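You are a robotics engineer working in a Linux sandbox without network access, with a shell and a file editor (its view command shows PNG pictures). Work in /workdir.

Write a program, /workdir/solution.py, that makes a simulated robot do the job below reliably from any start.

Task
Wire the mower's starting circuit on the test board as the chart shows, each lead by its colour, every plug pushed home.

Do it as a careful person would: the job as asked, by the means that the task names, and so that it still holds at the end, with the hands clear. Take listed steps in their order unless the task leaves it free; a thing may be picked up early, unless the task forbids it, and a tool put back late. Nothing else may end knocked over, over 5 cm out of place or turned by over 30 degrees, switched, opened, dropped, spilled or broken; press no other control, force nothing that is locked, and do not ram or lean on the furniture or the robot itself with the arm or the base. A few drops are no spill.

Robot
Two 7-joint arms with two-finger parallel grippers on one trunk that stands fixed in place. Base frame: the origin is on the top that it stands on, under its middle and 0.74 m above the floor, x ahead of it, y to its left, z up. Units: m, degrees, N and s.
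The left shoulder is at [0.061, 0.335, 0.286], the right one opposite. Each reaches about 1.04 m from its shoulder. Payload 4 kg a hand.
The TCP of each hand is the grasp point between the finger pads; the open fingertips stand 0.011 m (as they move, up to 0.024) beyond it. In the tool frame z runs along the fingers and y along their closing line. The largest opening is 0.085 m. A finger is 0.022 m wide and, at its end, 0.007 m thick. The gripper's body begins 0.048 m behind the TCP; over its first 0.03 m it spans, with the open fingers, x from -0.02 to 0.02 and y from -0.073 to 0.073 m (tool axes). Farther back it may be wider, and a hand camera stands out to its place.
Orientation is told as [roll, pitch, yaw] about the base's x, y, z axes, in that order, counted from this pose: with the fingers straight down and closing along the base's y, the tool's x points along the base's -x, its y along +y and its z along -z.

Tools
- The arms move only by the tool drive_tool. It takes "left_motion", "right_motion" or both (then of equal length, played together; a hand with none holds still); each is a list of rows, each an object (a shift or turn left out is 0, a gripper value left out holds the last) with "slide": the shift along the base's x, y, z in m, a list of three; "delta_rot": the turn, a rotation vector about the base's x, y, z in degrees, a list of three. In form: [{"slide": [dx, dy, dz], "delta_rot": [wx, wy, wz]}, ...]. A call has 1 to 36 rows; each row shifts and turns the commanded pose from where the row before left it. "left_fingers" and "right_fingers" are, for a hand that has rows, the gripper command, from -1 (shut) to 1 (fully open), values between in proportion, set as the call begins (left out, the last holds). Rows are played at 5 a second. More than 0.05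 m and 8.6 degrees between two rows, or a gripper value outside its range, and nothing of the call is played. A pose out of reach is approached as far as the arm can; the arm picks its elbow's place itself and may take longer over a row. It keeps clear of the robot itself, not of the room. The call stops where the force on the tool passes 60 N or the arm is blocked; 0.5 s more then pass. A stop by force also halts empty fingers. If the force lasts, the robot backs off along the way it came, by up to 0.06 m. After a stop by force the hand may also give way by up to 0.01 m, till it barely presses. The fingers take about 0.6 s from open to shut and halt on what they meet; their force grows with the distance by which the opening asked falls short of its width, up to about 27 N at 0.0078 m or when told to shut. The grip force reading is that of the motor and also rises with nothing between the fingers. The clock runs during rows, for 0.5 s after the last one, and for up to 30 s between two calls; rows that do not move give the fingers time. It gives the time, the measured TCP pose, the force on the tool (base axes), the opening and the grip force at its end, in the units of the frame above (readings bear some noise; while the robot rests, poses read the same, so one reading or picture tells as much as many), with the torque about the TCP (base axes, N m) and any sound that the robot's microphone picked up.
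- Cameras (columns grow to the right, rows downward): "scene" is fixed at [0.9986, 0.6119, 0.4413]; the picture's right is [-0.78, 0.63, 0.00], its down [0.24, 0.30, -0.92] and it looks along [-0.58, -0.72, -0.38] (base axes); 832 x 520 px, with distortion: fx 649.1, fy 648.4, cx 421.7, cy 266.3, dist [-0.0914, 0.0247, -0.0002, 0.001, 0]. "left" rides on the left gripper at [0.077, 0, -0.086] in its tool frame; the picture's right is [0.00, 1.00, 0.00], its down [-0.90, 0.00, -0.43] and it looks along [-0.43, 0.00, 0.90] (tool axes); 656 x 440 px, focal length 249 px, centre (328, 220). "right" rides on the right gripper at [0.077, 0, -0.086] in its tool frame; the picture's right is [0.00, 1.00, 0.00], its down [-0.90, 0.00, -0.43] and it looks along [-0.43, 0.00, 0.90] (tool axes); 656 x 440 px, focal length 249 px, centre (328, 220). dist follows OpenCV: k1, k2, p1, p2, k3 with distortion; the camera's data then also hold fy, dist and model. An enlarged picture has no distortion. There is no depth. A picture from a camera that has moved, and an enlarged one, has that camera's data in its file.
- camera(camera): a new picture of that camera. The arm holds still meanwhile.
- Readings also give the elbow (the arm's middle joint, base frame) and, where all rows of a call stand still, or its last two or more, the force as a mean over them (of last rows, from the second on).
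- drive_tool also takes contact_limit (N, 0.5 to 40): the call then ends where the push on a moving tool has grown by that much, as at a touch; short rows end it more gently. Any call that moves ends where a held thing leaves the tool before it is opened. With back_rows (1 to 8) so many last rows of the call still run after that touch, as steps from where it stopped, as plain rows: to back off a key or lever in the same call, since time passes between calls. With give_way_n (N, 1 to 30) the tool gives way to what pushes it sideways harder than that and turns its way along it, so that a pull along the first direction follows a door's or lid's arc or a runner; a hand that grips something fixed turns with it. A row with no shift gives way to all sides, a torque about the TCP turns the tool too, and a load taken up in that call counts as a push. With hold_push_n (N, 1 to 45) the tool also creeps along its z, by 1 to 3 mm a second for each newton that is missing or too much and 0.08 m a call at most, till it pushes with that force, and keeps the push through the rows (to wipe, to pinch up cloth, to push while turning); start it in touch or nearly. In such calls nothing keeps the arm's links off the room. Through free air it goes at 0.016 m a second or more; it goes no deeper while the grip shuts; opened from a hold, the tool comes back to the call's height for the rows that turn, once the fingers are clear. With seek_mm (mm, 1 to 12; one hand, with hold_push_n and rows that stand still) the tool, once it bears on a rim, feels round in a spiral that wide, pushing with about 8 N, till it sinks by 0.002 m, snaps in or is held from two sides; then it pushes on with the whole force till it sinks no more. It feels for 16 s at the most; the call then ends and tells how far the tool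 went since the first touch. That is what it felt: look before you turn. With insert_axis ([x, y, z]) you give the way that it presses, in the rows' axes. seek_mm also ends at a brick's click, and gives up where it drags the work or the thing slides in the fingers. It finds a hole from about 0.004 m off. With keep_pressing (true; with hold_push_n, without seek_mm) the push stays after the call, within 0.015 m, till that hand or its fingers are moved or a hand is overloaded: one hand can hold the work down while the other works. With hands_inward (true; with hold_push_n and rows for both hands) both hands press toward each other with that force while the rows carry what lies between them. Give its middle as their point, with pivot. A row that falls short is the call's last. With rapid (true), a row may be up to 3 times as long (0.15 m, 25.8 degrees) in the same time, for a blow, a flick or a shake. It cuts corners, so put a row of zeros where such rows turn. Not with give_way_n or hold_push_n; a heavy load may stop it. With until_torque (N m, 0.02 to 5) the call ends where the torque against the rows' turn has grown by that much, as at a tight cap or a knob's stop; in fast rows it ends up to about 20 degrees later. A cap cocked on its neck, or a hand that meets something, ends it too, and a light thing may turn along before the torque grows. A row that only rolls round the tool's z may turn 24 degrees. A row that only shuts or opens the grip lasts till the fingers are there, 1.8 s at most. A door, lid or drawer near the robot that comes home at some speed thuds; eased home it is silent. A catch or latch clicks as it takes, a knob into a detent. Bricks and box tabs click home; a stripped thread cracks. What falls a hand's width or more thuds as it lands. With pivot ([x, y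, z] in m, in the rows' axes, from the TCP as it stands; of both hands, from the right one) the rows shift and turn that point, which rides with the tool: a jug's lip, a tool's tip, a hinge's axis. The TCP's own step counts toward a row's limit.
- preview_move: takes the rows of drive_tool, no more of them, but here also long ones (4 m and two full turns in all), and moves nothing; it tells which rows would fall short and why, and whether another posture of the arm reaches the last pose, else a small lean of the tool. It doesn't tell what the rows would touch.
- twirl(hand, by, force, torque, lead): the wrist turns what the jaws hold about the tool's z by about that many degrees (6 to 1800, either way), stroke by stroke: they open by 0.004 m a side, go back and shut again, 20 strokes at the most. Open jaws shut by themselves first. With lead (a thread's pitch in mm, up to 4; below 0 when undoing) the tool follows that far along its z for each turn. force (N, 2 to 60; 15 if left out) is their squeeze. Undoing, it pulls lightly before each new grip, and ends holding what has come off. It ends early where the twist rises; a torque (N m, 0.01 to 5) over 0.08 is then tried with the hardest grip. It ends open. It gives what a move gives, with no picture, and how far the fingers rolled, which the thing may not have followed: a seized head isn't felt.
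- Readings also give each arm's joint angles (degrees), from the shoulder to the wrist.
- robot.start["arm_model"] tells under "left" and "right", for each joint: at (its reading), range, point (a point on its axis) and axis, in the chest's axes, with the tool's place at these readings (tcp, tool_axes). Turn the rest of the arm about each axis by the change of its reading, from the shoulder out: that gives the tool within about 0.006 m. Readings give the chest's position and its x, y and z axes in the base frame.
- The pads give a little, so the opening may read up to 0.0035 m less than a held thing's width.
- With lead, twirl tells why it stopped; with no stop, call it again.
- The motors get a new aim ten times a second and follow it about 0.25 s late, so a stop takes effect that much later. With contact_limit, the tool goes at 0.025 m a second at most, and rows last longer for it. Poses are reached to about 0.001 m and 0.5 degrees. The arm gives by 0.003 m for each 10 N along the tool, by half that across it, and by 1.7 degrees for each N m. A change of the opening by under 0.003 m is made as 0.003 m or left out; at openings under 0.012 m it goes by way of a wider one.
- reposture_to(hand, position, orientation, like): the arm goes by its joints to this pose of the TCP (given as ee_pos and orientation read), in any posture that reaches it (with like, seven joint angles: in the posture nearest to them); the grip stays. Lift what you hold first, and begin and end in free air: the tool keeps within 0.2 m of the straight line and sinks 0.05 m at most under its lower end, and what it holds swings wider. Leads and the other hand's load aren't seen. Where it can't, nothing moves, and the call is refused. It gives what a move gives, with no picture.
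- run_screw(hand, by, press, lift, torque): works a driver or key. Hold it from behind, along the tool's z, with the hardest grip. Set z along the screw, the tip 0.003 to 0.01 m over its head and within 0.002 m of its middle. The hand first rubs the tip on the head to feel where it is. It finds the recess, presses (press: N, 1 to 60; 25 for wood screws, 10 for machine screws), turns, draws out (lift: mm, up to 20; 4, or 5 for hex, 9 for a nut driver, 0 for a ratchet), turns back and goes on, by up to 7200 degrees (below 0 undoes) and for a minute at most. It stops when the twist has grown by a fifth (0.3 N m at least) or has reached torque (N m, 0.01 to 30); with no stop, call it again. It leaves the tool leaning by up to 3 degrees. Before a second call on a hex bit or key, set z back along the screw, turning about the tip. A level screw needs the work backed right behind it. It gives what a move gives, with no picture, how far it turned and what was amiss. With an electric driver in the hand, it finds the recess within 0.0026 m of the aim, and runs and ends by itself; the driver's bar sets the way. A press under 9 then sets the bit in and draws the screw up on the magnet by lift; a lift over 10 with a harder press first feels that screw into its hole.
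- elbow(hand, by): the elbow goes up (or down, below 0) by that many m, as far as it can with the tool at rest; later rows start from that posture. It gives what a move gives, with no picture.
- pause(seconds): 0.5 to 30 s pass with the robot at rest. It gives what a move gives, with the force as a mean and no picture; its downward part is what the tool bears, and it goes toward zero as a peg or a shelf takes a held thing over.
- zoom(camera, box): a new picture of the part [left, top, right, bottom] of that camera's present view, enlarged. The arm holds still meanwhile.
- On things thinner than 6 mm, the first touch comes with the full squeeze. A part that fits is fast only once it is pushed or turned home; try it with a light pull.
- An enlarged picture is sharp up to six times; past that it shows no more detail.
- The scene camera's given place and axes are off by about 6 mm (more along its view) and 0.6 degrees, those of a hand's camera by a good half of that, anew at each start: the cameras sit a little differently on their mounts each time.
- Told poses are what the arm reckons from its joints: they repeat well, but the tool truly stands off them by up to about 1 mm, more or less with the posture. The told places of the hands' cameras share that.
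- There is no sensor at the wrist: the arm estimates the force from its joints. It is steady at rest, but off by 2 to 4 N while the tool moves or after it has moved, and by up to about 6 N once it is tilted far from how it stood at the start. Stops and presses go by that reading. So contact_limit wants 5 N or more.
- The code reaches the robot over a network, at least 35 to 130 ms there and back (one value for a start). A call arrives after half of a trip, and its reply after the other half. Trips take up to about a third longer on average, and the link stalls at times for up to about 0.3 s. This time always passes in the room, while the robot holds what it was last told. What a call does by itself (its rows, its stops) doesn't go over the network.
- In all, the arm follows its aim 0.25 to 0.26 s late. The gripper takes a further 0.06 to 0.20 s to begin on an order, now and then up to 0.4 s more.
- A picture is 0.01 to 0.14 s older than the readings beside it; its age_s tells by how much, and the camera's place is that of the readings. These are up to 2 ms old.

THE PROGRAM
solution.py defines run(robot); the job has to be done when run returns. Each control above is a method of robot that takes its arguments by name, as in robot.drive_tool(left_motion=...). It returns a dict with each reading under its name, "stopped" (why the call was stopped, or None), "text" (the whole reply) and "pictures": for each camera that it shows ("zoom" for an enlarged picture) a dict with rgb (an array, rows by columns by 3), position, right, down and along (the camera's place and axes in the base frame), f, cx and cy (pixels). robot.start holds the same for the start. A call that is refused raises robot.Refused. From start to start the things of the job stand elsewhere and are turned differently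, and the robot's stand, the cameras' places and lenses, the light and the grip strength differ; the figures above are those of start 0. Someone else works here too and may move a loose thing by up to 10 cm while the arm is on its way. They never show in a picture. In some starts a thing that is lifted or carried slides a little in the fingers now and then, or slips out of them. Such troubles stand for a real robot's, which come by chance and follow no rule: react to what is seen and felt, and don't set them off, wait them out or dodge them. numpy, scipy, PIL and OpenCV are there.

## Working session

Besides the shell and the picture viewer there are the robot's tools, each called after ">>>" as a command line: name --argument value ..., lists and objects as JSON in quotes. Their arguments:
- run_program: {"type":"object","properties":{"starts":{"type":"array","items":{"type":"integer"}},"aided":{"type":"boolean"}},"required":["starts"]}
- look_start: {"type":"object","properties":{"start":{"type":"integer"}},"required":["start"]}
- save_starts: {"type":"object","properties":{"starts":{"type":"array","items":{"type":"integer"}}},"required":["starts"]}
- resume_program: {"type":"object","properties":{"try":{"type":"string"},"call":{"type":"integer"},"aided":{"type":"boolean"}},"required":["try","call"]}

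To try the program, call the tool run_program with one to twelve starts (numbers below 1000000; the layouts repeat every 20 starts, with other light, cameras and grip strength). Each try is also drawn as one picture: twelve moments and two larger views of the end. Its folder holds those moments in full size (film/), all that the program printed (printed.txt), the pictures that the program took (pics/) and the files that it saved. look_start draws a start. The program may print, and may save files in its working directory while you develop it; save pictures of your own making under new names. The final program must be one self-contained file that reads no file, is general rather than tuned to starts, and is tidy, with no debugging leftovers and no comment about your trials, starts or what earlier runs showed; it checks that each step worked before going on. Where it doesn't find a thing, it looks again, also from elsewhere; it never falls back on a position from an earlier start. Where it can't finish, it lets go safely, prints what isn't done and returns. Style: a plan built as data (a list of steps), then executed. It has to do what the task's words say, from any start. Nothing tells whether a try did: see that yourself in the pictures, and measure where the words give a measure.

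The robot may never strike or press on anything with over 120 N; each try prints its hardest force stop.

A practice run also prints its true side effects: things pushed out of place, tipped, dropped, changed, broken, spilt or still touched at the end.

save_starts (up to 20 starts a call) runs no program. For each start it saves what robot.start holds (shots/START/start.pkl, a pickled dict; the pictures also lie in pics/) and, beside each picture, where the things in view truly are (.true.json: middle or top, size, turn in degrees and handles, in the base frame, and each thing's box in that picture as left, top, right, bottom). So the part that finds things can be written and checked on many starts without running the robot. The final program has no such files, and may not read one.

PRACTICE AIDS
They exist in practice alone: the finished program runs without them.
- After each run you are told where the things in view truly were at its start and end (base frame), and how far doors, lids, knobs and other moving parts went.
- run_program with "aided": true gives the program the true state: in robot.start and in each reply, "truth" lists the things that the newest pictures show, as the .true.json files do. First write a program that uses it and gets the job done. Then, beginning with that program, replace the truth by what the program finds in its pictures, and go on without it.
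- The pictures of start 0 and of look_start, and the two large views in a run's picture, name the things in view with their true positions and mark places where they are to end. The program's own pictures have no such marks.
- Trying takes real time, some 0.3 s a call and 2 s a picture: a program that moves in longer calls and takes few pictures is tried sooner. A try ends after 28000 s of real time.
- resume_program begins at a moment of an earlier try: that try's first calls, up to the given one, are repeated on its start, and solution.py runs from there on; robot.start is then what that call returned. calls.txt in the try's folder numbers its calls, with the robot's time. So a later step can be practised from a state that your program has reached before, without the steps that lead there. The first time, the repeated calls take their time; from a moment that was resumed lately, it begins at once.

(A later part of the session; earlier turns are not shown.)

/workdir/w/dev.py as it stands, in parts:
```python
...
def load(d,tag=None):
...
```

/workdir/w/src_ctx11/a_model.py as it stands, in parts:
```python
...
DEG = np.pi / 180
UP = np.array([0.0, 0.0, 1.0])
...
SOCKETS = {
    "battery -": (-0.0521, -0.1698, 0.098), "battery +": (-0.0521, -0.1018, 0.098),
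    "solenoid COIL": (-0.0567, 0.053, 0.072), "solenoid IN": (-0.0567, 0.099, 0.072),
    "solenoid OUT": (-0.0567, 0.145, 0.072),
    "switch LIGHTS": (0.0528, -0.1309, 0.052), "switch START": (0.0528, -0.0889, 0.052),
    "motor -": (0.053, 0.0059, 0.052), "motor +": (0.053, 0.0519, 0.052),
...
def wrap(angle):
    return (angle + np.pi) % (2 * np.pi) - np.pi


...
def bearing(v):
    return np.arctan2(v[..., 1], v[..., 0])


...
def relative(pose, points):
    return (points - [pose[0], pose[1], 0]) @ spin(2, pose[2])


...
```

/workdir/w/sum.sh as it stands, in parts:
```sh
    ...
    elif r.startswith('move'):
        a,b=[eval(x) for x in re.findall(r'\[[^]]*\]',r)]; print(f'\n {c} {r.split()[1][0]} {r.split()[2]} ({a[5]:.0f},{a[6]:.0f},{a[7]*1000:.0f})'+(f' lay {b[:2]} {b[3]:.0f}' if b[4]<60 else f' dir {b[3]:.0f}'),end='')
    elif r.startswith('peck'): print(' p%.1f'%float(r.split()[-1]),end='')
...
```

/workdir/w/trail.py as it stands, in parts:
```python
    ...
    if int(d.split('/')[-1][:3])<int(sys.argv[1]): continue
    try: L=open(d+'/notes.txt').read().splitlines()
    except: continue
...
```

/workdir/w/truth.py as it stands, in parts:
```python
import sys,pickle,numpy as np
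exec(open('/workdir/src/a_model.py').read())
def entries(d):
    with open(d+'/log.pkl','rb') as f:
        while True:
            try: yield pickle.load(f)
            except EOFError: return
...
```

```bash
cd /workdir; cat > w/first.py <<'EOF'
import sys,pickle,re,glob,numpy as np
exec(open('/workdir/src/a_model.py').read())
def entries(d):
    with open(d+'/log.pkl','rb') as f:
        while True:
            try: e=pickle.load(f); e.pop('picture'); yield e
            except Exception: return
rows=[]
for d in sorted(glob.glob('runs/0[1-9]*')):
    if int(d[5:8])<16: continue
    try: notes=open(d+'/notes.txt').read().splitlines()
    except: continue
    try: E=[e for e in entries(d) if e['board'] is not None and e['truth']]
    except: continue
    if not E: continue
    board=E[-1]['board']; colour=None; moves=[]; last=None; lays=0
    def plugs(col,a,b):
        for e in E:
            if a<=e['call']<=b:
                for t in e['truth']:
                    if t['name']==col+' plug': yield e['call'],relative(board,np.array(t['centre'])),wrap((t['yaw']-90)*DEG)/DEG,t.get('tilt')
    calls=[int(re.match(r'\[(\d+)',l).group(1)) for l in notes if re.match(r'\[\d+ t\d+\] +move',l)]
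    for l in notes:
        m=re.match(r'\[(\d+) t\d+\] +(.*)',l)
        if not m: continue
        c,r=int(m.group(1)),m.group(2)
        if r.startswith('== wire'): colour=r.split()[3]; lays=0
        elif r.startswith('move') and r.count('[')>=2:
            a,b=[eval(x) for x in re.findall(r'\[[^]]*\]',r)][:2]; last=(c,r.split()[1],a,b)
            if b[4]<60: lays+=1
        elif r.startswith('SEATED') and last and colour:
            sock=' '.join(r.split()[1:3]); c0,hand,a,b=last
            start=relative(board,np.array(a[:3]))
            before=[p for p in plugs(colour,c0-25,c0+8) if np.linalg.norm(p[1]-start)>0.015]
            if not before: continue
            mate=before[-1]
            if any(np.linalg.norm(mate[1]-np.array(s)-UP*.011)<.005 for s in SOCKETS.values()): continue
            nxt=min([x for x in calls if x>=c]+[c+60])
            after=[p for p in plugs(colour,c-1,nxt+5) if np.linalg.norm(p[1]-np.array(SOCKETS[sock]))>0.03]
            if not after: aft=None
            else: aft=after[-1]
            rows.append((colour,sock,d[5:],hand,a,b,start,mate,aft,lays))
pickle.dump(rows,open('w/first.pkl','wb'))
for colour,sock,d,hand,a,b,s,m,aft,lays in sorted(rows,key=lambda r:(r[0],r[1],r[3],int(r[2].split('start')[1])%20)):
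    if colour not in sys.argv[1:]: continue
    so=np.array(SOCKETS[sock])
    f=lambda p:f"({p[1][0]*1000:4.0f},{p[1][1]*1000:4.0f},{p[1][2]*1000:3.0f}) y{p[2]:4.0f}"
    tail=''
    if aft: v=aft[1]-so; tail=f"{f(aft)} t{aft[3]} r{np.hypot(*v[:2])*1000:.0f} b{bearing(v)/DEG:.0f} rel{wrap(aft[2]*DEG-bearing(v))/DEG:.0f}"
    print(f"{sock.split()[1]:5}{d.replace('_start',':'):8}{hand[0]} L{lays} dir{b[3]:4.0f} from({s[0]*1000:4.0f},{s[1]*1000:4.0f}) y{a[3]:4.0f} mate{f(m)} -> {tail}")
EOF
time python3 w/first.py blue yellow
```

```text
+    023:402 r L1 dir-105 from( 167, -17) y-119 mate( 248,  37,-281) y  40 -> ( 170, 188,-734) y  38 t90 r179 b49 rel-11
+    017:204 r L0 dir -45 from( 129, 102) y  -4 mate(  51,  51, 58) y -49 -> 
+    019:304 r L0 dir -45 from( 136, 236) y  15 mate( 157, 190,  6) y  18 -> ( 124, 159,  9) y-102 t74 r128 b56 rel-158
+    040:711 r L0 dir -60 from( 169, 308) y -13 mate( 164, 261,  6) y -12 -> ( 127, 215,  9) y-144 t74 r179 b66 rel150
+    017:212 r L0 dir -60 from( 144, 134) y   9 mate(  56,  47, 58) y -46 -> (  63,  22, 61) y 162 t71 r32 b-71 rel-127
+    023:412 r L0 dir -45 from( 155, 211) y   0 mate( 166, 164,  6) y   8 -> ( 120, 137,  8) y  18 t78 r109 b52 rel-34
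+    040:714 r L6 dir -45 from( 174,  22) y -10 mate( 121, -59,  7) y -76 -> ( 121, -55,  6) y 112 t90 r127 b-57 rel169
+    025:416 r L0 dir -45 from( 126, 264) y  -1 mate( 143, 219,  6) y  10 -> ( 121, 201, 10) y-155 t68 r164 b65 rel140
+    040:716 r L0 dir -45 from( 128, 265) y  -2 mate( 144, 219,  6) y  10 -> ( 142, 209,  7) y-179 t86 r181 b61 rel120
OUT  017:205 l L0 dir  45 from(   8, 250) y -10 mate(  10, 287,  6) y  -2 -> (  14, 285,  8) y  37 t82 r157 b63 rel-26
OUT  019:305 l L0 dir  30 from(   9, 248) y -12 mate(  12, 296,  6) y   2 -> (  10, 289,  9) y  48 t72 r159 b65 rel-17
OUT  019:305 l L1 dir  15 from( -23, 402) y  16 mate(-204, 423,  6) y -65 -> (-168, 296,  7) y -66 t85 r187 b126 rel168
OUT  040:705 l L2 dir  30 from( 102, 362) y -21 mate(-139, 273,  6) y-123 -> (-233, 190,  6) y-168 t90 r182 b166 rel26
OUT  040:705 l L3 dir  45 from(  60, 272) y 121 mate(-222, 185,  6) y-148 -> ( -38, 284,  6) y-134 t90 r141 b83 rel143
OUT  040:705 l L7 dir  45 from(  -6, 419) y  78 mate(-224, 287,  6) y-122 -> (-197, 296,  6) y 162 t90 r206 b133 rel29
OUT  019:306 l L0 dir  30 from(  36, 255) y  -4 mate(  36, 304,  6) y  -2 -> (  19, 289,  7) y  37 t82 r163 b62 rel-25
OUT  040:606 l L0 dir  30 from(  36, 256) y  -4 mate(  37, 304,  6) y   3 -> (  29, 296,  6) y  31 t90 r174 b60 rel-29
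OUT  017:207 l L2 dir  45 from( -57, 399) y  39 mate( -25, 270,  6) y-113 -> (  53, 215,  6) y   0 t90 r130 b33 rel-33
OUT  023:407 l L1 dir  30 from( 160, 419) y  40 mate( 157, 328,  6) y -39 -> (  34, 290,  7) y  34 t86 r171 b58 rel-24
OUT  033:507 l L1 dir  45 from(  40, 518) y  76 mate(  48, 309,  6) y -70 -> ( -99, 233,  8) y 124 t75 r98 b116 rel8
OUT  040:707 l L1 dir  30 from(  41, 519) y  76 mate(  52, 314,  6) y -67 -> (  13, 299,  8) y  48 t80 r169 b66 rel-18
OUT  040:707 l L3 dir  45 from( 117, 460) y  33 mate( -19, 293,  6) y -10 -> ( -21, 228, 13) y-114 t62 r90 b67 rel179
OUT  017:208 l L1 dir  30 from(  61, 461) y  44 mate( -51, 271,  8) y -92 -> ( -55, 227,  8) y-134 t77 r82 b89 rel137
OUT  017:209 l L3 dir  45 from(  13, 274) y  26 mate( -67, 137, 85) y  45 -> 
OUT  023:409 l L1 dir  30 from( 181, 439) y  81 mate( 123, 324,  6) y  -6 -> ( -16, 257,  9) y  58 t71 r119 b70 rel-12
OUT  040:709 l L1 dir  60 from(  80, 459) y 118 mate(  74, 291,  6) y  -2 -> (  81, 336,  6) y   0 t90 r235 b54 rel-54
OUT  040:709 l L2 dir  30 from(  84, 323) y  36 mate(  37, 338,  8) y  75 -> (  16, 280,  6) y 145 t90 r153 b62 rel83
OUT  017:210 l L0 dir  15 from(  64, 235) y -15 mate(  73, 283,  6) y   1 -> (  36, 267,  6) y  19 t90 r153 b53 rel-34
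OUT  019:310 l L0 dir  15 from(  69, 236) y -15 mate(  73, 283,  6) y  -1 -> (  32, 265,  8) y  30 t81 r150 b53 rel-23
OUT  040:711 l L2 dir   0 from( -82, 465) y -93 mate(-162, 441,  6) y -31 -> (-174, 322,  6) y-153 t90 r212 b124 rel83
OUT  017:214 l L0 dir  45 from(  45, 259) y  35 mate( -29, 341,  6) y  65 -> ( -59, 286,  7) y  75 t85 r141 b91 rel-16
OUT  025:414 l L0 dir  45 from(  80, 414) y 162 mate( 218, 365,-209) y  71 -> ( 132, 133, 11) y  56 t67 r189 b-4 rel60
OUT  028:414 l L0 dir  45 from(  80, 414) y 161 mate( 218, 365,-209) y  71 -> ( 127, 142, 10) y  61 t68 r183 b-1 rel62
OUT  040:714 l L2 dir  30 from(  40, 560) y 127 mate(  68, 420,  7) y-107 -> ( -75, 265,  7) y-102 t87 r121 b99 rel159
OUT  017:215 l L0 dir  30 from( 134, 256) y  29 mate( 107, 296,  6) y  34 -> (  -7, 238,  9) y  55 t71 r105 b62 rel-7
OUT  025:415 l L0 dir  45 from( 135, 256) y  37 mate( 107, 296,  6) y  33 -> ( -15, 227,  9) y  67 t71 r92 b63 rel4
OUT  025:415 l L1 dir  45 from( 118, 353) y  42 mate( 119, 316,  6) y -48 -> (  -5, 238,  8) y  53 t77 r107 b61 rel-8
OUT  033:435 l L0 dir  45 from( 137, 257) y  38 mate( 108, 297,  6) y  33 -> ( -24, 222,  9) y  64 t72 r83 b67 rel-3
OUT  033:435 l L1 dir  -0 from( 101, 300) y   4 mate(  74, 272,  6) y -84 -> (  75, 224,  8) y  22 t80 r153 b31 rel-9
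OUT  033:435 l L2 dir-225 from(   4, 366) y-156 mate( 101, 362,  6) y  18 -> (  13, 217,  7) y 175 t87 r100 b46 rel129
OUT  040:715 l L0 dir  45 from( 133, 256) y  37 mate( 108, 297,  6) y  38 -> (  73, 271,  9) y  74 t71 r181 b44 rel30
OUT  017:217 l L0 dir  45 from(  21, 252) y  12 mate(  17, 314,  6) y  22 -> ( -21, 282,  7) y  45 t87 r142 b76 rel-31
OUT  025:418 l L0 dir  -0 from( 141, 266) y  -9 mate( 154, 310,  6) y  -5 -> (  19, 261,  6) y  20 t90 r138 b57 rel-37
OUT  033:438 l L0 dir   0 from( 143, 264) y  -9 mate( 154, 310,  6) y  -6 -> (   4, 253,  7) y  33 t83 r124 b61 rel-28
OUT  040:718 l L0 dir   0 from( 142, 264) y  -4 mate( 154, 311,  6) y  -8 -> (  22, 266,  7) y  28 t85 r144 b57 rel-29
OUT  025:419 l L0 dir  30 from( 117, 263) y  22 mate( 104, 309,  6) y  28 -> (  -5, 248,  7) y  41 t83 r115 b63 rel-22
OUT  040:719 l L0 dir  30 from( 118, 263) y  23 mate( 103, 309,  6) y  24 -> ( -11, 245,  8) y  44 t81 r110 b66 rel-22
OUT  023:400 r L0 dir -30 from(  16, 241) y  -5 mate(  23, 271,  6) y -10 -> (  14, 261,  9) y  39 t71 r136 b59 rel-20
OUT  040:600 r L0 dir -30 from(  17, 241) y  -6 mate(  24, 274,  6) y  -9 -> ( -27, 244,  9) y  39 t71 r103 b74 rel-35
OUT  017:201 r L1 dir -30 from(  40, 234) y -66 mate(   2, 347,  6) y-110 -> ( -48, 231,  8) y  98 t77 r86 b84 rel14
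OUT  023:401 r L0 dir -15 from(  71, 272) y  -3 mate(  76, 317,  6) y   0 -> (  10, 282,  7) y  36 t82 r152 b64 rel-28
OUT  023:403 r L0 dir -15 from(  39, 257) y -11 mate(  52, 304,  6) y -10 -> (  17, 285,  7) y  35 t83 r158 b62 rel-27
OUT  033:503 r L0 dir -15 from(  40, 258) y -12 mate(  52, 304,  6) y -11 -> (  14, 283,  7) y  37 t82 r155 b63 rel-26
OUT  019:304 r L3 dir 120 from(-139, 374) y 150 mate( -21, 328,  6) y -41 -> (   4, 238, 21) y-110 t36 r111 b57 rel-167
OUT  023:412 r L1 dir 150 from(-197, 461) y 127 mate( -10, 340,  6) y  38 -> (   1, 271, 10) y-170 t104 r139 b65 rel125
OUT  025:413 r L0 dir -15 from(  -1, 381) y  -7 mate(  -3, 333,  6) y  -7 -> ( -51, 234,  9) y -40 t71 r89 b86 rel-126
COIL 019:305 l L0 dir  45 from( 155, 257) y  20 mate( 136, 301,  6) y  27 -> (  60, 237,  8) y  65 t79 r218 b58 rel7
COIL 040:606 l L1 dir  45 from(  80, 479) y  28 mate(-150, 237,  7) y-117 -> (-222, 203,  6) y 178 t90 r224 b138 rel40
COIL 017:209 l L1 dir  30 from(  93, 398) y  39 mate( -51, 104, 78) y -39 -> ( -47, 111, 78) y  -5 t90 r59 b81 rel-86
COIL 023:409 l L0 dir  45 from(  89, 367) y  16 mate(  81, 414,  6) y  16 -> ( -37, 232,  8) y  81 t78 r180 b84 rel-3
COIL 040:709 l L0 dir  45 from(  89, 366) y  16 mate(  80, 414,  6) y  16 -> ( -22, 245,  8) y  74 t81 r195 b80 rel-6
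COIL 023:412 l L0 dir-105 from(  12, 418) y -43 mate(  -7, 374,  6) y -29 -> ( -19, 243,  7) y-102 t83 r194 b79 rel179
COIL 025:413 l L0 dir-120 from( 137, 453) y -31 mate( 117, 410,  6) y -31 -> ( 106, 286,  7) y  72 t84 r284 b55 rel17
COIL 017:215 l L2 dir  30 from(  22, 418) y  52 mate(-134, 284,  8) y -81 -> (-157, 261,  6) y-176 t90 r231 b116 rel68
COIL 023:400 r L0 dir -15 from(  35, 422) y   7 mate(  46, 375,  6) y   8 -> (   9, 308,  7) y-125 t86 r263 b76 rel159
COIL 040:600 r L0 dir -15 from(  35, 422) y   8 mate(  46, 375,  6) y   8 -> (   8, 308,  7) y-125 t86 r263 b76 rel159
COIL 023:401 r L0 dir -15 from(  95, 382) y   5 mate(  95, 430,  6) y   5 -> (  21, 339,  6) y  61 t89 r296 b75 rel-14
COIL 023:402 r L0 dir -30 from(  79, 379) y -25 mate(  63, 333,  6) y -24 -> (  60, 302,  7) y-141 t87 r275 b65 rel154
COIL 023:403 r L0 dir -15 from(  63, 373) y  27 mate(  45, 418,  6) y  27 -> (  -3, 321,  9) y  79 t71 r274 b79 rel0
COIL 033:503 r L0 dir -15 from(  63, 374) y  27 mate(  45, 418,  6) y  27 -> (  -4, 326,  8) y  74 t78 r278 b79 rel-5
COIL 017:204 r L0 dir -30 from(  81, 347) y   4 mate(  82, 395,  6) y   4 -> (  -5, 273,  7) y  57 t86 r226 b77 rel-20
COIL 019:304 r L0 dir -30 from(  81, 347) y   4 mate(  83, 395,  6) y   4 -> (  -7, 273,  7) y  56 t86 r226 b77 rel-21
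COIL 019:306 r L0 dir -30 from( 154, 386) y  10 mate( 151, 434,  6) y  10 -> (  52, 326,  8) y  66 t75 r294 b68 rel-2
COIL 040:606 r L4 dir -45 from( 154,-156) y -53 mate( 128,  99,  6) y -81 -> ( 117,  83,  9) y 115 t71 r176 b10 rel105
COIL 017:207 r L0 dir -15 from(  39, 433) y -22 mate(  26, 387,  6) y -22 -> (   1, 311,  6) y-133 t88 r264 b77 rel150
COIL 023:407 r L0 dir -15 from(  43, 433) y -22 mate(  28, 388,  6) y -22 -> (  14, 311,  8) y-130 t80 r268 b75 rel155
COIL 033:507 r L0 dir -15 from(  43, 432) y -22 mate(  27, 387,  6) y -22 -> (   2, 310,  7) y-128 t85 r264 b77 rel155
COIL 040:707 r L0 dir -15 from(  43, 433) y -22 mate(  28, 387,  6) y -22 -> (   3, 311,  7) y-132 t88 r265 b77 rel151
COIL 023:408 r L0 dir -15 from(  11, 441) y   4 mate(  19, 393,  6) y   4 -> (  18, 344,  7) y-132 t83 r300 b76 rel152
COIL 017:210 r L0 dir -15 from(  52, 447) y -29 mate(  47, 407,  6) y -18 -> (  26, 307,  6) y-123 t90 r267 b72 rel165
COIL 019:310 r L0 dir -15 from(  50, 457) y -19 mate(  39, 411,  6) y -19 -> (  18, 308,  6) y-119 t90 r266 b74 rel167
COIL 040:711 r L0 dir -30 from(  -2, 341) y -28 mate(  28, 379,  6) y -35 -> ( -12, 312,  6) y  57 t90 r262 b80 rel-23
COIL 017:212 r L0 dir -45 from(  66, 228) y -19 mate(  27, 420,  6) y -16 -> ( -22, 277,  6) y  23 t90 r227 b81 rel-58
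COIL 040:714 r L1 dir -15 from( 114, 321) y -15 mate( -29, 293,  6) y   8 -> ( -93, 227,  9) y-152 t71 r177 b102 rel106
COIL 040:714 r L2 dir -15 from( 163, 280) y  89 mate(  27,  98, 18) y -92 -> (  18,  92, 18) y 122 t90 r84 b28 rel94
COIL 025:415 r L0 dir -15 from(  84, 395) y  13 mate(  78, 442,  6) y  13 -> ( -23, 282,  6) y  58 t89 r232 b82 rel-24
COIL 033:435 r L0 dir -15 from(  85, 394) y  13 mate(  77, 442,  6) y  13 -> ( -27, 275,  6) y  56 t88 r224 b82 rel-26
COIL 040:715 r L0 dir -15 from(  83, 394) y  13 mate(  76, 442,  6) y  13 -> ( -26, 284,  6) y  55 t90 r233 b82 rel-27
COIL 025:416 r L0 dir -30 from(  95, 329) y -10 mate( 107, 376,  6) y -10 -> (  21, 277,  7) y  54 t86 r237 b71 rel-17
COIL 040:716 r L0 dir -30 from(  97, 329) y -10 mate( 108, 376,  6) y -10 -> (  28, 280,  6) y  44 t90 r243 b70 rel-26
COIL 017:217 r L0 dir -45 from( 157, 321) y  -9 mate( 167, 368,  6) y  -8 -> (  57, 264,  6) y  37 t90 r240 b62 rel-25
COIL 040:717 r L1 dir   0 from(  57, 403) y -11 mate(-100, 294,  6) y -54 -> (-110, 266,  6) y 152 t89 r220 b104 rel48
COIL 025:418 r L0 dir -30 from(  98, 448) y -29 mate(  79, 405,  6) y -29 -> (  55, 329,  9) y-119 t83 r298 b68 rel173
COIL 033:438 r L0 dir -30 from(  99, 449) y -29 mate(  79, 405,  6) y -29 -> (  58, 327,  9) y-120 t85 r297 b67 rel173
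COIL 040:718 r L0 dir -30 from(  99, 449) y -29 mate(  79, 405,  6) y -29 -> (  35, 296,  6) y-118 t89 r260 b69 rel173
COIL 025:419 r L0 dir -30 from( 117, 446) y  -3 mate( 119, 399,  6) y  -2 -> (  43, 295,  8) y-127 t82 r262 b68 rel165
COIL 040:719 r L0 dir -30 from( 118, 447) y  -3 mate( 120, 399,  6) y  -2 -> (  39, 294,  8) y-119 t82 r259 b68 rel173
START017:204 l L1 dir  60 from( 132,  19) y  51 mate( 156,-184,  6) y-108 -> ( 150,-184,  6) y -91 t90 r136 b-44 rel-47
START017:205 r L1 dir -75 from( 137, -90) y -90 mate( 159,  76,  9) y 112 -> ( 167,  86,  6) y 147 t90 r209 b57 rel90
START040:705 r L2 dir  45 from( 104,-232) y  91 mate(-143,-318,  6) y-177 -> (-135,-231,  7) y  16 t86 r235 b-143 rel159
START040:606 r L3 dir  30 from( 159,  56) y 103 mate(   9,-141, 18) y -94 -> (   7,-141, 18) y -73 t90 r69 b-132 rel59
START017:208 r L1 dir -15 from(   2,-328) y -23 mate(  17,-100, 18) y  59 -> (  -2,-123, 21) y  84 t73 r64 b-148 rel-128
START025:414 r L3 dir  60 from( 141, 188) y   1 mate( 159, -69,  6) y 128 -> ( 157, -72,  7) y  99 t85 r106 b9 rel90
START025:419 r L1 dir -60 from(  45,-268) y-128 mate( 181,  82,  6) y  32 -> ( 201, 121,  6) y  21 t90 r257 b55 rel-34
real	0m20.010s
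user	0m2.996s
sys	0m3.802s
```

```bash
cd /workdir; f(){ echo "--- $1 $2"; awk -v a=$2 -v b=$3 '{c=substr($1,2)+0} c>=a && c<=b' runs/040_start$1/notes.txt | grep -E "found|option|move|==" | cut -c1-150; }; f 606 83 99; f 705 83 95; f 705 336 345; f 707 317 326; f 709 300 310; f 714 80 88; f 714 558 584; f 717 85 100;  f 711 271 277; f 716 277 285
```

```text
--- 606 83
[84 t166]    found red TRUE 0.88 0.86 0.67 [0.008, -0.293, 0.006] 8 1.9
[85 t166]    found red TRUE 0.87 0.87 0.68 [0.015, -0.341, 0.006] 8 1.6
[86 t166]    found red TRUE 0.59 0.66 0.67 [0.009, -0.293, 0.006] 8 1.9
[87 t166]    found red FALSE 0.56 0.51 0.35 [0.002, -0.343, 0.006] 11 14.1
[88 t166]    found black TRUE 0.88 0.84 0.43 [0.124, -0.246, 0.006] 0 3.6
[89 t166]    found black TRUE 0.84 0.83 0.37 [0.122, -0.294, 0.006] 1 4.3
[90 t166]    found black FALSE 0.59 0.43 0.4 [0.024, -0.298, 0.006] -174 108.2
[91 t166]    found black FALSE 0.56 0.54 0.34 [-0.016, -0.304, 0.006] -179 148.8
[91 t166] == wire the yellow lead
[96 t189]    found yellow TRUE 0.89 0.9 0.71 [0.155, 0.386, 0.006] 10 0.5
[97 t189]    found yellow TRUE 0.89 0.9 0.71 [0.146, 0.433, 0.006] 10 0.3
[98 t189]    found yellow TRUE 0.52 0.66 0.71 [0.146, 0.433, 0.006] 10 0.2
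[98 t189]    option solenoid COIL True 11.9 3.2 right
[98 t189]    option solenoid COIL True 14 2.9 right
[98 t189] move right 4.1 [0.36, -0.066, 0.006, 10.0, -1.0, 0.0, 180.0, 0.0] [0.294, -0.019, 0.006, 30.0, 0.0, 0.0, 180.0, 0.0]
--- 705 83
[83 t144]    found red TRUE 0.87 0.87 0.69 [0.069, -0.426, 0.006] 7 0.4
[84 t144]    found red TRUE 0.86 0.86 0.69 [0.063, -0.379, 0.006] 6 0.6
[85 t144]    found black TRUE 0.71 0.76 0.54 [0.151, -0.267, 0.006] -13 0.8
[86 t144]    found black TRUE 0.66 0.7 0.56 [0.161, -0.221, 0.006] -13 0.5
[86 t144] == wire the yellow lead
[91 t163]    found yellow TRUE 0.89 0.88 0.68 [0.154, 0.256, 0.006] 27 0.4
[92 t163]    found yellow TRUE 0.88 0.91 0.69 [0.132, 0.298, 0.006] 27 0.8
[93 t163]    found yellow FALSE 0.54 0.52 0.32 [0.146, 0.247, 0.006] 17 12.8
[94 t163]    found yellow TRUE 0.54 0.61 0.69 [0.132, 0.298, 0.006] 27 0.9
[94 t163]    option solenoid COIL True 17.5 3.1 left
[94 t163]    option solenoid COIL True 18 2.5 left
[94 t163]    option switch START True 18.9 3.7 left
[94 t163]    option switch START True 19.4 5.7 left
[94 t163] move right 2.7 [0.345, -0.201, 0.006, 27.0, 0.0, 0.0, 0.0, 0.0] [0.373, -0.619, 0.006, -90.0, 0.0, 0.0, 0.0, 0.0]
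--- 705 336
[336 t612] == wire the blue lead
[343 t619]    found blue TRUE 0.82 0.81 0.68 [0.008, 0.287, 0.006] -4 1.3
[344 t619]    found blue TRUE 0.72 0.73 0.66 [0.006, 0.217, 0.006] -9 1
[344 t619]    option solenoid OUT True 5 inf None
[344 t619]    option motor + True 8.3 inf None
[344 t619]    option motor + True 17 5.5 left
[344 t619]    option solenoid OUT True 17 2.5 left
[344 t619]    option solenoid OUT False 5 inf None
[344 t619]    option motor + False 8.3 inf None
[344 t619] move right 2.6 [0.22, -0.212, 0.006, -11.0, -1.0, -40.0, 180.0, 0.0] [0.312, -0.139, 0.006, 0.0, 0.0, -40.0, 180.0, 0.0]
--- 707 317
[317 t560] == wire the blue lead
[324 t566]    found blue TRUE 0.8 0.83 0.66 [0.009, 0.238, 0.006] 6 2.3
[325 t566]    found blue TRUE 0.77 0.82 0.66 [0.004, 0.285, 0.006] 6 1.7
[325 t566]    option solenoid OUT True 5 inf None
[325 t566]    option motor + True 7.7 inf None
[325 t566]    option motor + True 9.5 5.9 left
[325 t566]    option solenoid OUT True 13.4 2.8 left
[325 t566]    option solenoid OUT False 5 2.2 left
[325 t566] move left 2.2 [0.221, -0.261, 0.006, 6.0, -3.0, 0.0, 0.0, 0.0] [0.251, 0.021, 0.006, 81.0, 0.0, 0.0, 0.0, 0.0]
--- 709 300
[300 t514] == wire the blue lead
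[306 t520]    found blue TRUE 0.69 0.63 0.68 [0.146, 0.156, 0.006] 4 1
[307 t520]    found blue TRUE 0.67 0.65 0.68 [0.142, 0.204, 0.006] 4 1.4
[308 t520]    found blue FALSE 0.59 0.61 0.31 [0.097, 0.225, 0.006] -77 51.9
[309 t520]    found blue FALSE 0.56 0.51 0.24 [0.121, 0.204, 0.006] 173 30.3
[309 t520]    option motor + True 6 inf None
[309 t520]    option motor + True 9.2 inf None
[309 t520]    option solenoid OUT True 15.6 2.4 left
[309 t520]    option motor + False 6 2.1 right
[309 t520] move right 2.1 [0.358, -0.343, 0.006, 4.0, 2.0, -25.0, 0.0, 0.0] [0.292, -0.039, 0.006, 119.0, 0.0, -25.0, 0.0, 0.0]
--- 714 80
[80 t143]    found black TRUE 0.77 0.83 0.5 [0.15, -0.307, 0.006] 0 0.7
[80 t143] == wire the yellow lead
[86 t166]    found yellow TRUE 0.87 0.9 0.69 [0.15, 0.375, 0.006] 22 1
[87 t166]    found yellow TRUE 0.86 0.89 0.69 [0.132, 0.419, 0.006] 21 0.3
[87 t166]    option solenoid COIL True 11.2 3.3 left
[87 t166] move right 2.8 [0.343, -0.08, 0.006, 21.0, -1.0, 0.0, 0.0, 0.0] [0.351, -0.179, 0.006, 15.0, 0.0, 0.0, 0.0, 0.0]
--- 714 558
[558 t970] == wire the blue lead
[569 t978]    found blue TRUE 0.83 0.89 0.7 [0.02, 0.208, 0.006] 93 9.3
[582 t1005]    found blue TRUE 0.81 0.86 0.67 [0.173, 0.171, 0.006] 62 0.3
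[583 t1005]    found blue FALSE 0.64 0.63 0.24 [0.096, 0.057, 0.018] -125 146.2
[583 t1005]    option motor + True 0.9 inf None
[583 t1005]    option solenoid OUT True 16.4 inf None
[583 t1005]    option solenoid OUT True 17 3 right
[583 t1005]    option motor + True 17 3.2 right
[583 t1005]    option motor + False 0.9 inf None
[583 t1005] move right 1.9 [0.385, -0.327, 0.006, 62.0, 0.0, 0.0, 0.0, 0.0] [0.331, -0.179, 0.006, 0.0, 0.0, 0.0, 0.0, 0.0]
--- 717 85
[88 t169]    found red TRUE 0.89 0.89 0.7 [0.003, -0.351, 0.006] 29 2
[89 t169]    found red TRUE 0.87 0.9 0.72 [0.03, -0.398, 0.006] 30 1.6
[90 t169]    found black TRUE 0.86 0.86 0.55 [0.14, -0.251, 0.006] 33 1.9
[91 t169]    found black TRUE 0.86 0.86 0.52 [0.166, -0.291, 0.006] 33 2.1
[92 t169]    found black FALSE 0.56 0.53 0.35 [-0.0, -0.342, 0.006] -136 176.1
[93 t169]    found black FALSE 0.55 0.53 0.36 [0.024, -0.328, 0.006] -147 148.4
[93 t169] == wire the yellow lead
[98 t191]    found yellow TRUE 0.86 0.83 0.68 [0.157, 0.321, 0.006] -9 0.1
[99 t191]    found yellow TRUE 0.78 0.82 0.68 [0.164, 0.369, 0.006] -9 0.6
[99 t191]    option solenoid COIL True 15.9 2.9 right
[99 t191] move right 3.3 [0.375, -0.08, 0.006, -9.0, 0.0, 0.0, 180.0, 0.0] [0.271, -0.049, 0.006, 15.0, 0.0, 0.0, 180.0, 0.0]
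--- 711 271
[271 t495] == wire the blue lead
[275 t501]    found blue TRUE 0.79 0.85 0.68 [0.159, 0.261, 0.006] -12 1.1
[276 t501]    found blue TRUE 0.77 0.84 0.67 [0.169, 0.308, 0.006] -13 1.3
[276 t501]    option motor + True 5.2 2.3 right
[276 t501]    option solenoid OUT True 6 2.2 right
[276 t501] move right 2.3 [0.581, 0.209, 0.006, -13.0, -3.0, 30.0, 180.0, 0.0] [0.466, -0.048, 0.074, -60.0, 90.0, 30.0, 180.0, 0.0]
--- 716 277
[277 t476] == wire the blue lead
[283 t481]    found blue TRUE 0.82 0.87 0.66 [0.14, 0.217, 0.006] 10 1.6
[284 t481]    found blue TRUE 0.79 0.82 0.64 [0.128, 0.265, 0.006] 5 1.6
[284 t481]    option motor + True 6.2 3.3 right
[284 t481] move right 3.3 [0.34, -0.134, 0.006, -2.0, -3.0, 15.0, 180.0, 0.0] [0.265, -0.347, 0.074, -45.0, 90.0, 15.0, 180.0, 0.0]
```

```bash
cd /workdir; python3 w/first.py red black
```

```text
-    023:412 l L0 dir  30 from(  13,-242) y  22 mate(  21,-290,  6) y   8 -> (  25,-291,  6) y -11 t90 r143 b-57 rel46
-    023:400 r L0 dir-105 from( 127,-256) y -10 mate( 117,-317,  6) y -22 -> (  18,-263,  7) y -36 t87 r117 b-53 rel17
-    040:600 r L0 dir-105 from( 126,-256) y -10 mate( 114,-319,  6) y -25 -> (  31,-270,  6) y -34 t88 r130 b-50 rel16
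-    017:201 r L0 dir -45 from(  18,-271) y -12 mate(   6,-329,  6) y -15 -> ( -15,-306,  6) y -48 t90 r141 b-75 rel27
-    023:401 r L0 dir -45 from(  17,-280) y -15 mate(   7,-329,  6) y -15 -> ( -23,-300,  7) y 147 t87 r133 b-78 rel-135
-    023:403 r L0 dir -90 from( 123,-240) y  -7 mate( 126,-283,  6) y  -7 -> (  71,-261,  6) y -23 t90 r153 b-37 rel14
-    033:503 r L0 dir -90 from( 124,-243) y  -8 mate( 125,-282,  6) y  -8 -> (  74,-262,  6) y -22 t90 r156 b-36 rel14
-    017:205 r L0 dir  15 from( 126,-285) y  -3 mate( -68,-173,104) y  -8 -> ( -67, -89,104) y -76 t90 r82 b100 rel-176
-    040:705 r L0 dir  15 from( 161,-221) y -12 mate( 153,-268,  6) y -10 -> ( 123,-274,  6) y  -9 t90 r204 b-31 rel22
-    019:306 r L0 dir  30 from( 118,-246) y  12 mate( 113,-297,  6) y  -1 -> (  89,-293,  6) y -13 t90 r188 b-41 rel28
-    040:606 r L0 dir  -0 from( 119,-295) y -11 mate( -53,-171,118) y  36 -> ( -61,-129,104) y -59 t90 r42 b103 rel-162
-    023:407 r L0 dir  30 from( 169,-341) y  30 mate( 147,-296,  6) y  31 -> (  69,-228,  9) y 130 t72 r135 b-26 rel156
-    023:407 r L1 dir   0 from(  49,-356) y  64 mate(-101,-359,  6) y-158 -> (-103,-247,  9) y  28 t74 r92 b-123 rel151
-    033:507 r L0 dir  30 from( 169,-340) y  28 mate( 148,-297,  6) y  31 -> (  73,-229,  9) y 130 t72 r138 b-25 rel155
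-    040:707 r L0 dir  30 from( 138,-343) y  20 mate( 142,-297,  6) y  20 -> (  82,-236,  7) y 138 t83 r150 b-26 rel164
-    023:409 r L0 dir  15 from(  27,-270) y   4 mate(  25,-315,  6) y  -7 -> (  34,-307,  8) y-147 t96 r162 b-58 rel-89
-    023:409 r L1 dir-135 from( -44,-339) y-179 mate( 105,-359,  6) y 162 -> (  82,-318,  9) y  46 t72 r200 b-48 rel94
-    040:709 r L0 dir  15 from(  27,-266) y -14 mate(  25,-315,  6) y  -7 -> (  26,-324,  6) y -25 t90 r173 b-63 rel38
-    017:210 r L2 dir   0 from(  49,-320) y -39 mate(  24,-129, 36) y  11 -> (  22,-134, 35) y -21 t25 r82 b26 rel-47
-    017:210 r L3 dir-105 from(-180,-393) y-171 mate(  60,-277,  6) y  21 -> (  57,-267,  9) y-154 t71 r146 b-42 rel-112
-    019:310 r L1 dir  15 from( 163, -38) y  60 mate(  93,-368,  6) y -73 -> (  71,-367,  8) y 126 t79 r232 b-58 rel-176
-    021:310 r L0 dir  15 from( 163, -38) y  60 mate(  93,-368,  6) y -73 -> (  71,-370,  8) y 126 t79 r235 b-58 rel-176
-    022:310 r L0 dir  15 from( 163, -37) y  60 mate(  93,-368,  6) y -73 -> (  70,-369,  8) y 126 t80 r234 b-59 rel-175
-    040:711 r L0 dir-105 from(  63,-258) y  17 mate(  81,-299,  6) y  17 -> (  54,-283,  6) y -32 t90 r155 b-47 rel15
-    025:413 r L0 dir-105 from( 109,-267) y  -7 mate( 105,-314,  6) y  -8 -> (  18,-267,  7) y -37 t87 r120 b-54 rel17
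-    017:214 r L2 dir  30 from( 154,-267) y  27 mate(  89,-287,  8) y-113 -> ( -12,-345,  6) y-156 t90 r180 b-77 rel-79
-    025:414 r L0 dir  30 from( 152,-259) y  -1 mate( 153,-309,  6) y  -1 -> ( 115,-305,  6) y -13 t90 r215 b-39 rel26
-    028:414 r L0 dir  30 from( 152,-258) y  -0 mate( 155,-306,  6) y  -2 -> ( 116,-302,  6) y -12 t90 r214 b-38 rel26
-    040:714 r L0 dir  30 from( 156,-258) y  -3 mate( 153,-308,  6) y   2 -> ( 114,-306,  6) y -14 t90 r214 b-39 rel25
-    025:415 r L0 dir  15 from( 139,-261) y  35 mate( 163,-296,  6) y  30 -> (  60,-273,  6) y -11 t90 r153 b-43 rel32
-    033:435 r L0 dir  30 from( 138,-261) y  30 mate( 164,-296,  6) y  30 -> (  84,-280,  6) y  -8 t90 r175 b-39 rel31
-    039:435 r L0 dir  30 from( 138,-262) y  29 mate( 164,-296,  6) y  30 -> ( 117,-290,  6) y  -7 t90 r207 b-35 rel28
-    040:715 r L0 dir  30 from( 139,-258) y  30 mate( 164,-296,  6) y  30 -> ( 115,-286,  6) y  -7 t90 r203 b-35 rel28
-    025:416 r L0 dir  15 from(  68,-243) y  -3 mate(  61,-295,  6) y -12 -> (  62,-303,  6) y -18 t90 r175 b-49 rel31
-    017:217 r L0 dir  30 from( 144,-248) y  22 mate( 189,-275,  6) y  25 -> ( 129,-274,  6) y  -4 t90 r209 b-30 rel26
-    025:418 r L0 dir  15 from( 111,-258) y -16 mate(  94,-319,  6) y -29 -> (  65,-312,  6) y -24 t90 r185 b-51 rel27
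-    033:438 r L0 dir  15 from( 112,-258) y -16 mate(  99,-307,  6) y -14 -> (  61,-299,  6) y -20 t90 r172 b-49 rel29
-    040:718 r L0 dir  15 from( 112,-259) y -16 mate(  99,-309,  6) y -17 -> (  68,-304,  6) y -20 t90 r180 b-48 rel28
-    025:419 r L0 dir  -0 from(  29,-262) y -17 mate(  11,-225, 14) y  55 -> (  -8,-235,  8) y 102 t78 r79 b-56 rel158
-    040:719 r L0 dir  30 from( 133,-339) y   7 mate( 131,-306,  6) y  -2 -> (  51,-251,  6) y -24 t90 r131 b-38 rel14
-    040:707 r L4 dir -30 from( 145, -90) y -71 mate( 145,  48,  6) y 125 -> ( 118,  28,  9) y 100 t72 r69 b18 rel82
-    040:707 r L5 dir  60 from( 156, 299) y  93 mate( 177, 107,  6) y -17 -> ( 182,  97,  9) y-127 t100 r159 b35 rel-162
-    023:409 r L0 dir   0 from(  25,-320) y -50 mate(  34,-307,  8) y-147 -> (  25,-209, 24) y -81 t44 r217 b-98 rel17
+    023:400 r L0 dir  60 from( 130,-421) y  25 mate( 113,-376,  6) y  25 -> (  59,-301,  7) y 135 t82 r228 b-61 rel-164
+    040:600 r L0 dir  60 from( 129,-421) y  25 mate( 112,-376,  6) y  25 -> (  68,-308,  6) y 143 t90 r239 b-60 rel-157
+    017:201 r L0 dir  60 from(  84,-415) y  14 mate(  76,-368,  6) y  14 -> (  38,-304,  7) y 105 t83 r221 b-66 rel171
+    023:401 r L0 dir  75 from(  84,-414) y  15 mate(  76,-368,  6) y  14 -> (  48,-306,  7) y 111 t81 r227 b-64 rel175
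+    023:402 r L0 dir  30 from(  75,-417) y  29 mate(  55,-372,  6) y  28 -> (  27,-307,  8) y  59 t78 r220 b-69 rel128
+    023:403 r L0 dir  75 from(  34,-411) y -22 mate(  48,-370,  6) y -20 -> (  17,-327,  6) y 135 t90 r235 b-73 rel-152
+    033:503 r L0 dir  75 from(  34,-411) y -22 mate(  47,-370,  6) y -20 -> (  21,-329,  6) y 134 t90 r239 b-72 rel-154
+    017:204 r L0 dir  75 from( 146,-403) y -13 mate( 160,-356,  6) y -13 -> ( 102,-323,  8) y 140 t81 r269 b-55 rel-165
+    019:304 r L0 dir  75 from( 145,-403) y -13 mate( 159,-356,  6) y -13 -> (  95,-324,  7) y 144 t85 r267 b-56 rel-160
+    017:205 r L0 dir  15 from(  70,-427) y   7 mate(  69,-379,  6) y   7 -> (  18,-278,  6) y 133 t90 r190 b-68 rel-159
+    019:305 r L0 dir  15 from(  69,-427) y   7 mate(  68,-379,  6) y   7 -> (  20,-279,  6) y 133 t90 r191 b-68 rel-159
+    040:705 r L0 dir  15 from(  69,-427) y   7 mate(  68,-379,  6) y   7 -> (  17,-281,  6) y 132 t90 r192 b-69 rel-159
+    019:306 r L0 dir  30 from(   8,-292) y   7 mate(  20,-339,  6) y   8 -> (  28,-334,  6) y -48 t90 r246 b-71 rel23
+    040:606 r L0 dir  15 from(  10,-292) y   8 mate(  20,-339,  6) y   8 -> (  40,-333,  6) y -47 t90 r249 b-68 rel21
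+    017:207 r L0 dir  15 from(  59,-398) y -12 mate(  73,-351,  6) y -12 -> (  63,-342,  8) y 120 t80 r266 b-64 rel-176
+    023:407 r L0 dir  15 from(  58,-397) y -12 mate(  72,-350,  6) y -12 -> (  55,-340,  8) y 110 t79 r261 b-66 rel176
+    033:507 r L0 dir  15 from(  58,-397) y -12 mate(  73,-351,  6) y -12 -> (  58,-340,  8) y 109 t79 r262 b-65 rel174
+    040:707 r L0 dir  15 from(  58,-397) y -12 mate(  72,-351,  6) y -12 -> (  75,-351,  6) y -13 t90 r280 b-63 rel50
+    017:209 r L0 dir  30 from( 117,-400) y -32 mate( 144,-360,  6) y -33 -> (  65,-292,  6) y 156 t90 r224 b-58 rel-146
+    023:409 r L0 dir -30 from( 119,-396) y -32 mate( 146,-359,  6) y -33 -> (  52,-251,  6) y 157 t90 r182 b-55 rel-148
+    040:709 r L0 dir  30 from( 117,-397) y -32 mate( 146,-359,  6) y -33 -> (  69,-295,  6) y 153 t90 r228 b-58 rel-149
+    017:210 r L0 dir  15 from(  63,-413) y -28 mate(  91,-373,  6) y -28 -> (  30,-275,  6) y 137 t90 r192 b-65 rel-158
+    019:310 r L0 dir  15 from(  63,-414) y -28 mate(  89,-374,  6) y -28 -> (  22,-274,  6) y 135 t90 r187 b-67 rel-158
+    040:711 r L0 dir  60 from( 149,-420) y  14 mate( 141,-373,  6) y  14 -> (  96,-326,  7) y 153 t86 r268 b-57 rel-150
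+    023:412 r L0 dir 105 from( 153,-427) y  14 mate( 145,-379,  6) y  14 -> (  66,-280,  6) y 147 t90 r214 b-56 rel-157
+    025:413 r L0 dir -30 from(  34,-423) y -21 mate(  56,-381,  6) y -22 -> (  39,-328,  6) y -56 t90 r244 b-68 rel12
+    017:214 r L0 dir  15 from(  55,-417) y -13 mate(  70,-369,  6) y -13 -> (  53,-322,  6) y 134 t89 r244 b-64 rel-162
+    025:414 r L0 dir  15 from(  54,-415) y -13 mate(  70,-369,  6) y -13 -> (  52,-322,  6) y 133 t89 r243 b-65 rel-162
+    028:414 r L0 dir  30 from(  52,-419) y  15 mate(  67,-329,  6) y   1 -> (  63,-317,  8) y 107 t80 r244 b-62 rel169
+    040:714 r L0 dir  15 from(  54,-415) y -13 mate(  69,-369,  6) y -13 -> (  42,-323,  6) y 128 t89 r240 b-67 rel-165
+    017:215 r L2 dir 255 from(-173,-182) y 135 mate( -44,-106,104) y -41 -> ( -45, -29, 18) y-133 t90 r73 b84 rel143
+    017:215 r L3 dir   0 from( -72,-273) y  59 mate(-202,-323,  6) y-167 -> (-114, -58,  6) y-102 t90 r76 b145 rel113
+    025:415 r L1 dir  30 from(  59,-258) y  -1 mate(  49,-295,  6) y   8 -> (  54,-290,  6) y  -8 t90 r216 b-61 rel53
+    033:435 r L1 dir  30 from(  59,-260) y   4 mate(  51,-294,  6) y  10 -> (  56,-291,  6) y   9 t90 r218 b-60 rel69
+    040:715 r L1 dir  30 from(  59,-260) y   4 mate(  49,-294,  6) y   9 -> (  52,-294,  6) y   9 t90 r219 b-62 rel71
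+    025:416 r L0 dir  15 from(   7,-428) y   6 mate(   6,-380,  6) y   6 -> ( -14,-302,  6) y 122 t90 r204 b-79 rel-159
+    040:716 r L0 dir  15 from(   6,-428) y   6 mate(   6,-380,  6) y   6 -> ( -12,-303,  6) y 123 t90 r205 b-79 rel-158
+    017:217 r L0 dir  15 from(  31,-398) y  30 mate(   8,-350,  6) y  29 -> (   7,-319,  9) y 118 t78 r225 b-75 rel-167
+    040:717 r L0 dir  15 from(  32,-399) y  29 mate(   8,-350,  6) y  29 -> (  15,-345,  6) y  16 t88 r252 b-75 rel91
+    025:418 r L0 dir  30 from( 104,-416) y  27 mate(  85,-371,  6) y  27 -> (  48,-305,  6) y 141 t90 r227 b-64 rel-155
+    033:438 r L0 dir  30 from( 103,-415) y  27 mate(  85,-371,  6) y  27 -> (  49,-306,  6) y 140 t90 r228 b-64 rel-156
+    040:718 r L0 dir  30 from( 103,-416) y  27 mate(  86,-371,  6) y  27 -> (  55,-306,  6) y 139 t90 r230 b-62 rel-159
+    025:419 r L0 dir  30 from(  62,-382) y  31 mate(  41,-339,  6) y  30 -> (  33,-321,  7) y -21 t87 r235 b-69 rel48
+    040:719 r L0 dir  30 from(  62,-382) y  31 mate(  40,-339,  6) y  30 -> (  40,-315,  6) y 148 t90 r232 b-67 rel-145
IN   017:212 l L1 dir -90 from( -43, 245) y -95 mate(-207, 423,  9) y 175 -> (-157, 348,  6) y  -9 t90 r268 b112 rel-121
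IN   017:206 r L1 dir  30 from( 158, 357) y 129 mate( 195, 123,  6) y 114 -> ( 119, 169, 15) y -95 t55 r189 b22 rel-117
IN   017:214 r L1 dir -75 from( 173, -45) y -46 mate( 178, 121,  6) y 105 -> ( 165, 113,  6) y  80 t90 r222 b4 rel76
```

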